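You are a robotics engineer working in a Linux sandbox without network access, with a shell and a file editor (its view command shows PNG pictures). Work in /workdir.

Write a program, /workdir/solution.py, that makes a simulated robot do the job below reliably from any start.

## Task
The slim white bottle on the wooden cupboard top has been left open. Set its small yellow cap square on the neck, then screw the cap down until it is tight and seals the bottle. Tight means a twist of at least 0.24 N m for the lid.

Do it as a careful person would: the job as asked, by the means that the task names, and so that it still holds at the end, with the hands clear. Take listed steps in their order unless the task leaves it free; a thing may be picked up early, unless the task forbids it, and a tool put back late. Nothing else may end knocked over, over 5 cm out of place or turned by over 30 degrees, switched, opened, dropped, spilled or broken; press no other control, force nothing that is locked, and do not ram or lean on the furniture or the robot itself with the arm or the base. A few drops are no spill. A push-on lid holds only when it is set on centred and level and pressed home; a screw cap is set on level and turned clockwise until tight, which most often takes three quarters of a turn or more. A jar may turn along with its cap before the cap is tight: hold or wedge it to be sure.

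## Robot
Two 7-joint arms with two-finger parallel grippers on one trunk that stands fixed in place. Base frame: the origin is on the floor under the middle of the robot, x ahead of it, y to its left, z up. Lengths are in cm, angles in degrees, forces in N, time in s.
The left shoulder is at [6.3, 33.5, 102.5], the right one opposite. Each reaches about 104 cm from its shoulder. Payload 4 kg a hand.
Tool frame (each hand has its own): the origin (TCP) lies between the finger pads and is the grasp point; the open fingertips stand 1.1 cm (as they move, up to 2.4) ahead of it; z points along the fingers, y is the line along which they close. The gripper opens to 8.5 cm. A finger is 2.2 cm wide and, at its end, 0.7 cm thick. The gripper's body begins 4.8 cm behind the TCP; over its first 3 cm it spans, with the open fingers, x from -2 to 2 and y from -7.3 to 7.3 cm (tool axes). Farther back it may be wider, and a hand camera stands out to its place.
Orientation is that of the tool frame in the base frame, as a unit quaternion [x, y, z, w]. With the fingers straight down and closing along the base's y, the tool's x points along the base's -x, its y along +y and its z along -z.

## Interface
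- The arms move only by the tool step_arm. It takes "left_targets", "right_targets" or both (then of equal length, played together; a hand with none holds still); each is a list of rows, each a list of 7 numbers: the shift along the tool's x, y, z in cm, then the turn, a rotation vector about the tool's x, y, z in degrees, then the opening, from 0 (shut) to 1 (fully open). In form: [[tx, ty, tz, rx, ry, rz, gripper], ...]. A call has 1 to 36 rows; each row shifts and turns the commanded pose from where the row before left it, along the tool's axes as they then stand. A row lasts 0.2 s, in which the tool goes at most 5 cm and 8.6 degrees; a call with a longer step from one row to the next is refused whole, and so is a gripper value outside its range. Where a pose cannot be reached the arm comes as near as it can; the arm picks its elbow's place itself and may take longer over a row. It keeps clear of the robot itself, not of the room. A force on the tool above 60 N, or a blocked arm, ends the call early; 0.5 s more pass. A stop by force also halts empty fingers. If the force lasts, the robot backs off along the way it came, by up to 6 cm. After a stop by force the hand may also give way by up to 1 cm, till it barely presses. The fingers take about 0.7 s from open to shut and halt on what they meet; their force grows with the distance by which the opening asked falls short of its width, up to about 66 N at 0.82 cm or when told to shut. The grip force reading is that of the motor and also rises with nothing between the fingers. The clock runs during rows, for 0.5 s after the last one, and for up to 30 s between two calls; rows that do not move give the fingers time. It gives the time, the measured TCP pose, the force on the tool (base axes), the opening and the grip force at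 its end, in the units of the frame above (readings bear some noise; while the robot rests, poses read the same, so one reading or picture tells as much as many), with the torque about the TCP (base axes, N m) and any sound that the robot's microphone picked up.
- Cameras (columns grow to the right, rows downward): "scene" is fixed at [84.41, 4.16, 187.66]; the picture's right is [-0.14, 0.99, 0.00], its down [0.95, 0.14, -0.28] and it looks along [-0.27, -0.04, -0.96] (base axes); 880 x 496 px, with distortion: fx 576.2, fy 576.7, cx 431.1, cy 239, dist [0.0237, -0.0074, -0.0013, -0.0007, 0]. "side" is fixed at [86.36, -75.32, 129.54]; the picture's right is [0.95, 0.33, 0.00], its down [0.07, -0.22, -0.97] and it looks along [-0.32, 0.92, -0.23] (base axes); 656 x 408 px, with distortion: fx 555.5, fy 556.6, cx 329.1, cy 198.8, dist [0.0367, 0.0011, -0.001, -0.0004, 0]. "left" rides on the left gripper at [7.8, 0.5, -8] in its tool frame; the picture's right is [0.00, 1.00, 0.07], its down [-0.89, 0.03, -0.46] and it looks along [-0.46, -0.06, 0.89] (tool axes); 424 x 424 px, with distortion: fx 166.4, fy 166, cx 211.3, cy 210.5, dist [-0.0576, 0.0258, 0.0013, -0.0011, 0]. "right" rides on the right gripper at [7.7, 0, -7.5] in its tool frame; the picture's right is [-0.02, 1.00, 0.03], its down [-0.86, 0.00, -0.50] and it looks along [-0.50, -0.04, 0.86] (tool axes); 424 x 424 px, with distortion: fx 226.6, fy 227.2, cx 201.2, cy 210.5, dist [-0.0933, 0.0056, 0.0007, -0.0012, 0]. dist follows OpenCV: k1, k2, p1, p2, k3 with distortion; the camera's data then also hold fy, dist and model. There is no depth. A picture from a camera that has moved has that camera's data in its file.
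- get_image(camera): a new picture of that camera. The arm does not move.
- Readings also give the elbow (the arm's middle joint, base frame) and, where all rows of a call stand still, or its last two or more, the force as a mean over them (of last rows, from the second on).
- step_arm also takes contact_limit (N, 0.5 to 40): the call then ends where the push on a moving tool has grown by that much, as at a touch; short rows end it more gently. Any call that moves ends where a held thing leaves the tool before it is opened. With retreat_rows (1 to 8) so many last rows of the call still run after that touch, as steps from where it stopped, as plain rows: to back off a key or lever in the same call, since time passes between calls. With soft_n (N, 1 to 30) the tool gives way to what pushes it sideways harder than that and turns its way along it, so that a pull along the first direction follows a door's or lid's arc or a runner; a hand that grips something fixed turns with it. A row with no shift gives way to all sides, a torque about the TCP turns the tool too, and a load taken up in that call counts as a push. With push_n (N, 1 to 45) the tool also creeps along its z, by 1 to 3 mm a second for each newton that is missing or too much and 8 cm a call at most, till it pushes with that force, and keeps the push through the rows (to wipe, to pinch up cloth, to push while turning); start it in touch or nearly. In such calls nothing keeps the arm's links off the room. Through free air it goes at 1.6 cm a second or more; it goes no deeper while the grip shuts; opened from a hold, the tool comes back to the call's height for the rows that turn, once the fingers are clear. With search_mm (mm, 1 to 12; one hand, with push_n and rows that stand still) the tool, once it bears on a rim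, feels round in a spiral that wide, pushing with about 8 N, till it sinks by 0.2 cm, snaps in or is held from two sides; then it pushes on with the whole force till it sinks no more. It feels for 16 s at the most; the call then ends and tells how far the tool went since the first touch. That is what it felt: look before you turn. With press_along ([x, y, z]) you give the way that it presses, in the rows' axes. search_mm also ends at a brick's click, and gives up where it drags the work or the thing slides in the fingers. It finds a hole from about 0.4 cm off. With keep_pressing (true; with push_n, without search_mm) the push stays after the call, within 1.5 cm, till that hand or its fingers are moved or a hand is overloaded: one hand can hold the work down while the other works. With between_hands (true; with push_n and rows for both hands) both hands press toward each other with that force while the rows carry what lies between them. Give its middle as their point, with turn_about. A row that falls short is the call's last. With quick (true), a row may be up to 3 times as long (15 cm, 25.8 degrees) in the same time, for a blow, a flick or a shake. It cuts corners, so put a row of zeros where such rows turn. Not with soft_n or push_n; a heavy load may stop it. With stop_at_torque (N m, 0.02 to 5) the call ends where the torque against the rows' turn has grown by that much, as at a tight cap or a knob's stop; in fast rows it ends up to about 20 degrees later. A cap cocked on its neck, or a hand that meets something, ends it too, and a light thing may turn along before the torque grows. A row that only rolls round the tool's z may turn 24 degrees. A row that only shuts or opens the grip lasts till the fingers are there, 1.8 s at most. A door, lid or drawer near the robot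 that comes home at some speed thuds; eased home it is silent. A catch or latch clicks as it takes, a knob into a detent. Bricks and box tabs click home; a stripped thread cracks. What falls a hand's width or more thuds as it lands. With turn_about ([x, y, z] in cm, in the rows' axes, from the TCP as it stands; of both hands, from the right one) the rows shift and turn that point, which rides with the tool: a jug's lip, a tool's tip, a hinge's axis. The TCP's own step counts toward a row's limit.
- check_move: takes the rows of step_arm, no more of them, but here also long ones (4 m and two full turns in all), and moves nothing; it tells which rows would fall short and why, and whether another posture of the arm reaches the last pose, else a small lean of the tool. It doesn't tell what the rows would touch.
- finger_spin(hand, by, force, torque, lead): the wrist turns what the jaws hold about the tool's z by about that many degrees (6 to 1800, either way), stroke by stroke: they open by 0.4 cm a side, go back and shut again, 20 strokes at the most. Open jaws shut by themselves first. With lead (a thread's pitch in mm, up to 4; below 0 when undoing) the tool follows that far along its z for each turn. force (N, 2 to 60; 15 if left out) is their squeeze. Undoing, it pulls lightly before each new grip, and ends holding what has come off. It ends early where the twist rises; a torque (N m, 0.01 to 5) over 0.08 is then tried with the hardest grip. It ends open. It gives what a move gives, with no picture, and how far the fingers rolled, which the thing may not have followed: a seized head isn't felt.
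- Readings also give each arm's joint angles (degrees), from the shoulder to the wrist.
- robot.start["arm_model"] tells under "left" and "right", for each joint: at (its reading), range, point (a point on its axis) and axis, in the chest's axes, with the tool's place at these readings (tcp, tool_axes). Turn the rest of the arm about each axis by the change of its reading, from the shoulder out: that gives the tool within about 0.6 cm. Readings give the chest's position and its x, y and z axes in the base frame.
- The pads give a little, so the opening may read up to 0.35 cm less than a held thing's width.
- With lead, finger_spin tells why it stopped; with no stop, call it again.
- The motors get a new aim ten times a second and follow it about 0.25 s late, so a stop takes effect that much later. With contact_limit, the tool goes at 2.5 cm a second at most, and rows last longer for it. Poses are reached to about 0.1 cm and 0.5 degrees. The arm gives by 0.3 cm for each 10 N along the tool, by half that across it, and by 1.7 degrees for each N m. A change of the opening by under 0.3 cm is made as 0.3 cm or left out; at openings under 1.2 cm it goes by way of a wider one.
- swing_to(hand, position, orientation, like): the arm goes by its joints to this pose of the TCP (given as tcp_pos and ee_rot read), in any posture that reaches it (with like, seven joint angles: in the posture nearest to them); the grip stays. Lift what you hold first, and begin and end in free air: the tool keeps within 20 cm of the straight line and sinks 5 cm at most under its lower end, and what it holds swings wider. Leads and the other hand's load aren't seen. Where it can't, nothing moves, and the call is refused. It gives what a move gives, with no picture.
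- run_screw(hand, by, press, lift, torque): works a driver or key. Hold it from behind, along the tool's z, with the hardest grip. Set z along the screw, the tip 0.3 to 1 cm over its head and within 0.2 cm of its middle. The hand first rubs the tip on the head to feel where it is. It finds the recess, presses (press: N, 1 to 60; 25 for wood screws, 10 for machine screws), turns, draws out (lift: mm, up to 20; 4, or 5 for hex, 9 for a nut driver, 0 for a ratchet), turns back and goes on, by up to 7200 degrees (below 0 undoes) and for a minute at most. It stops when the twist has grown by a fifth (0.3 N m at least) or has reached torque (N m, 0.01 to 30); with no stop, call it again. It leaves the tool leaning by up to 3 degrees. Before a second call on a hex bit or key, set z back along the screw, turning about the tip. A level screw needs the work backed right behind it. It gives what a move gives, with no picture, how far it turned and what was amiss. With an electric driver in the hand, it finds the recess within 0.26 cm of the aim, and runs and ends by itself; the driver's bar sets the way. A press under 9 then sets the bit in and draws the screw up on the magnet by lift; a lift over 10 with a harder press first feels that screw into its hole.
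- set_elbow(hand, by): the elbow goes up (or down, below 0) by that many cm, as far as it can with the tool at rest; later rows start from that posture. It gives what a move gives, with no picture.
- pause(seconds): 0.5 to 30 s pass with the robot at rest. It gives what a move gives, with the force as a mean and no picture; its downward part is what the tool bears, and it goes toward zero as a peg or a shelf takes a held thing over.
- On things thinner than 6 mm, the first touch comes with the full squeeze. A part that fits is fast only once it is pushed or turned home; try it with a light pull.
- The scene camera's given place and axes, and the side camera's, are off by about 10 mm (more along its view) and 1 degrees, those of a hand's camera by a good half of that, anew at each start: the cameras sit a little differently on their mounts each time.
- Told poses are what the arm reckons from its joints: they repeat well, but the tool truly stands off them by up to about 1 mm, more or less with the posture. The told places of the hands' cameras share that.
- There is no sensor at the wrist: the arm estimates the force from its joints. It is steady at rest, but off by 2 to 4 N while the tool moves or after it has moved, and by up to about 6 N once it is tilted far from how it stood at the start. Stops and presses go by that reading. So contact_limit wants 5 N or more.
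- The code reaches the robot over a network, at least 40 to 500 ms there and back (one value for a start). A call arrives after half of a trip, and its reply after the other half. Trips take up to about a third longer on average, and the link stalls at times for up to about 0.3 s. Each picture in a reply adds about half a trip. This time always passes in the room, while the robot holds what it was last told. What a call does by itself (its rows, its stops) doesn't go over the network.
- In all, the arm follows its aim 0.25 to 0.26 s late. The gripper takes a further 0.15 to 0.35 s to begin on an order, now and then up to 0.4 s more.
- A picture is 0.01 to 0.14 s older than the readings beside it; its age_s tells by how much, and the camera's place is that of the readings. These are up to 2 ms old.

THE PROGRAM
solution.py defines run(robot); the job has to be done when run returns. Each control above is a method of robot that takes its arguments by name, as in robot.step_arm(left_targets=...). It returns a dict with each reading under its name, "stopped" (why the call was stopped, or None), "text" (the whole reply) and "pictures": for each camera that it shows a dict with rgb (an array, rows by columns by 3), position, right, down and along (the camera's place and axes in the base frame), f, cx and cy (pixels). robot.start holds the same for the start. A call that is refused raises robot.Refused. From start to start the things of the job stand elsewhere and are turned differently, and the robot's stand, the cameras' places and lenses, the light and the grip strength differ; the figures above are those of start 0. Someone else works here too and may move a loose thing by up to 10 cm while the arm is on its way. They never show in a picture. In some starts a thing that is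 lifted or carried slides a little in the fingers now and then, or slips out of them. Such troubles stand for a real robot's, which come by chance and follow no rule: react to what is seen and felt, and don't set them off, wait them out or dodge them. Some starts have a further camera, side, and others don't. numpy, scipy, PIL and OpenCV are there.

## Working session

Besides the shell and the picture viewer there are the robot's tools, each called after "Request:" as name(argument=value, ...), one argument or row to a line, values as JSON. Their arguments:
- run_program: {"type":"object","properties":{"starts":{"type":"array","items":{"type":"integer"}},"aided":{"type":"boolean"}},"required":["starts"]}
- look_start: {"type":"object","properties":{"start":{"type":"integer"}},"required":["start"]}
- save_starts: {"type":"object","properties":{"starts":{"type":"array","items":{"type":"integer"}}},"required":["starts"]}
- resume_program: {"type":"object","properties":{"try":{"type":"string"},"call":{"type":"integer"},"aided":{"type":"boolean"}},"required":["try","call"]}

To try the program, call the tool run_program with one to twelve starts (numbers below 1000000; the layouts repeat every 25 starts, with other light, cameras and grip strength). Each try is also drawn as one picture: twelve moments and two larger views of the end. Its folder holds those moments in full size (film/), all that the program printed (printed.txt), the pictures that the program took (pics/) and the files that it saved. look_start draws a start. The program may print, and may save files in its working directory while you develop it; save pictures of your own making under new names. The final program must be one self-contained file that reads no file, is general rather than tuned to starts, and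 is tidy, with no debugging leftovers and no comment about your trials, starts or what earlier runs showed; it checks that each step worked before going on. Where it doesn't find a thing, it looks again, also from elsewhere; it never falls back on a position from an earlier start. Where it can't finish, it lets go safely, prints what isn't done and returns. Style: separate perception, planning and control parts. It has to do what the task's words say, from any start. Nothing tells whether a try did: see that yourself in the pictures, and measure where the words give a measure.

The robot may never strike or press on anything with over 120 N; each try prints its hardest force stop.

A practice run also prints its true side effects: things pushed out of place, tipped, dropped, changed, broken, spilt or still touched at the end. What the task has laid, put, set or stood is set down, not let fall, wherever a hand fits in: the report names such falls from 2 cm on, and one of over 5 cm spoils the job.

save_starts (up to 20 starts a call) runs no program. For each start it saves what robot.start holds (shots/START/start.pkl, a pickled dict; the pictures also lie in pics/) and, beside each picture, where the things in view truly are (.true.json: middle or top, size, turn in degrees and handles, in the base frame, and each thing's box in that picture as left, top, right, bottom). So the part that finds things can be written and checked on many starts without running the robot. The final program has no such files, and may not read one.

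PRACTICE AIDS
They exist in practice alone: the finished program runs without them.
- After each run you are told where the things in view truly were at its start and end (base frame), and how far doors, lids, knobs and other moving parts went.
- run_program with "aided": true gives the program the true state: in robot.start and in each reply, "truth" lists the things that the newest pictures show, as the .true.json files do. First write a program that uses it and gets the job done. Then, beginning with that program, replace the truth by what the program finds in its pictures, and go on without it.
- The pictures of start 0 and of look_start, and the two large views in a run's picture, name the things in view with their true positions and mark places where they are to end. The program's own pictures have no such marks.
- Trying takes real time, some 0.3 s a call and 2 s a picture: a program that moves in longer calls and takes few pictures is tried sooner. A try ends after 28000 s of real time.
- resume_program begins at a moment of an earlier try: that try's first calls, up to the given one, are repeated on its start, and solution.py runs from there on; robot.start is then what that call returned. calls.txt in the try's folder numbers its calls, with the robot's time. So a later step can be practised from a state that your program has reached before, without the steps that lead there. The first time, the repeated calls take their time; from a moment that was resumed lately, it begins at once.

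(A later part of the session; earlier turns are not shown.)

View /workdir/dev/last_check.png

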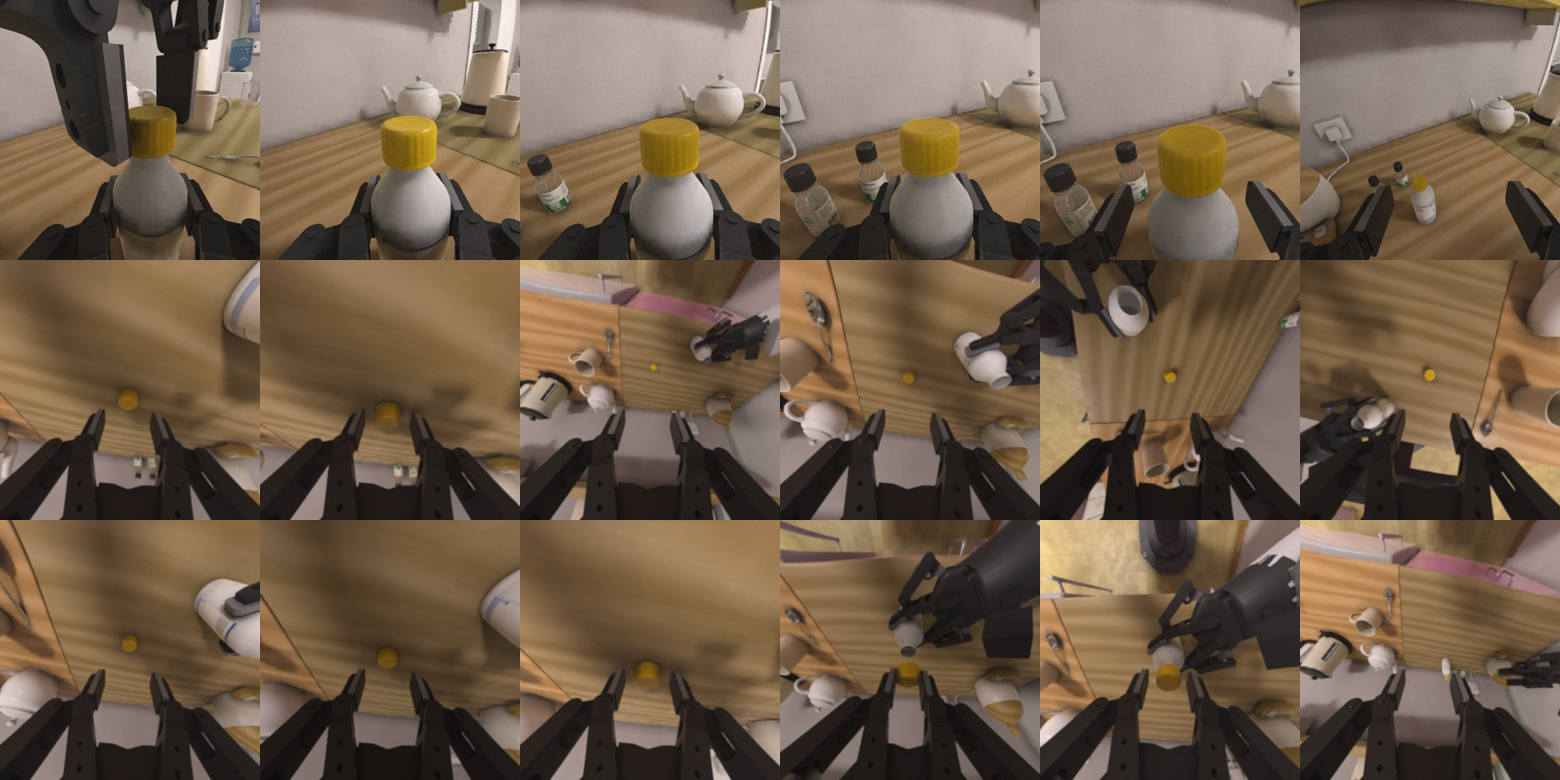

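```bash
cd /workdir && cmp solution.py runs/056_start999998/solution.py && echo identical; grep -n -i "truth\|pickle\|imwrite\|\.save(\|[^_a-z]open(\|TODO\|debug\|trial\|start [0-9]" solution.py; grep -n "print(" solution.py; grep -h "cap is tight" runs/05[3-6]_*/printed.txt | awk '{print $5}' | sort -n | sed -n '1p;$p'; grep -l "Trying again\|Not done" runs/05[3-6]_*/printed.txt; ls -d runs/05[3-6]_* | wc -l
```

```text
identical
1148:            print(f"Trying again: {setback}")
1289:        print("Done: the bottle stands closed in its place.")
1586:            print(f"The cap is tight: {twist:.2f} N m after {self.turned:.0f} degrees.")
1630:                print(f"Could not tidy up: {trouble}")
1638:        print(f"Not done: {job.left_undone()} ({trouble}).")
0.37
0.57
runs/056_start1013/printed.txt
48
```

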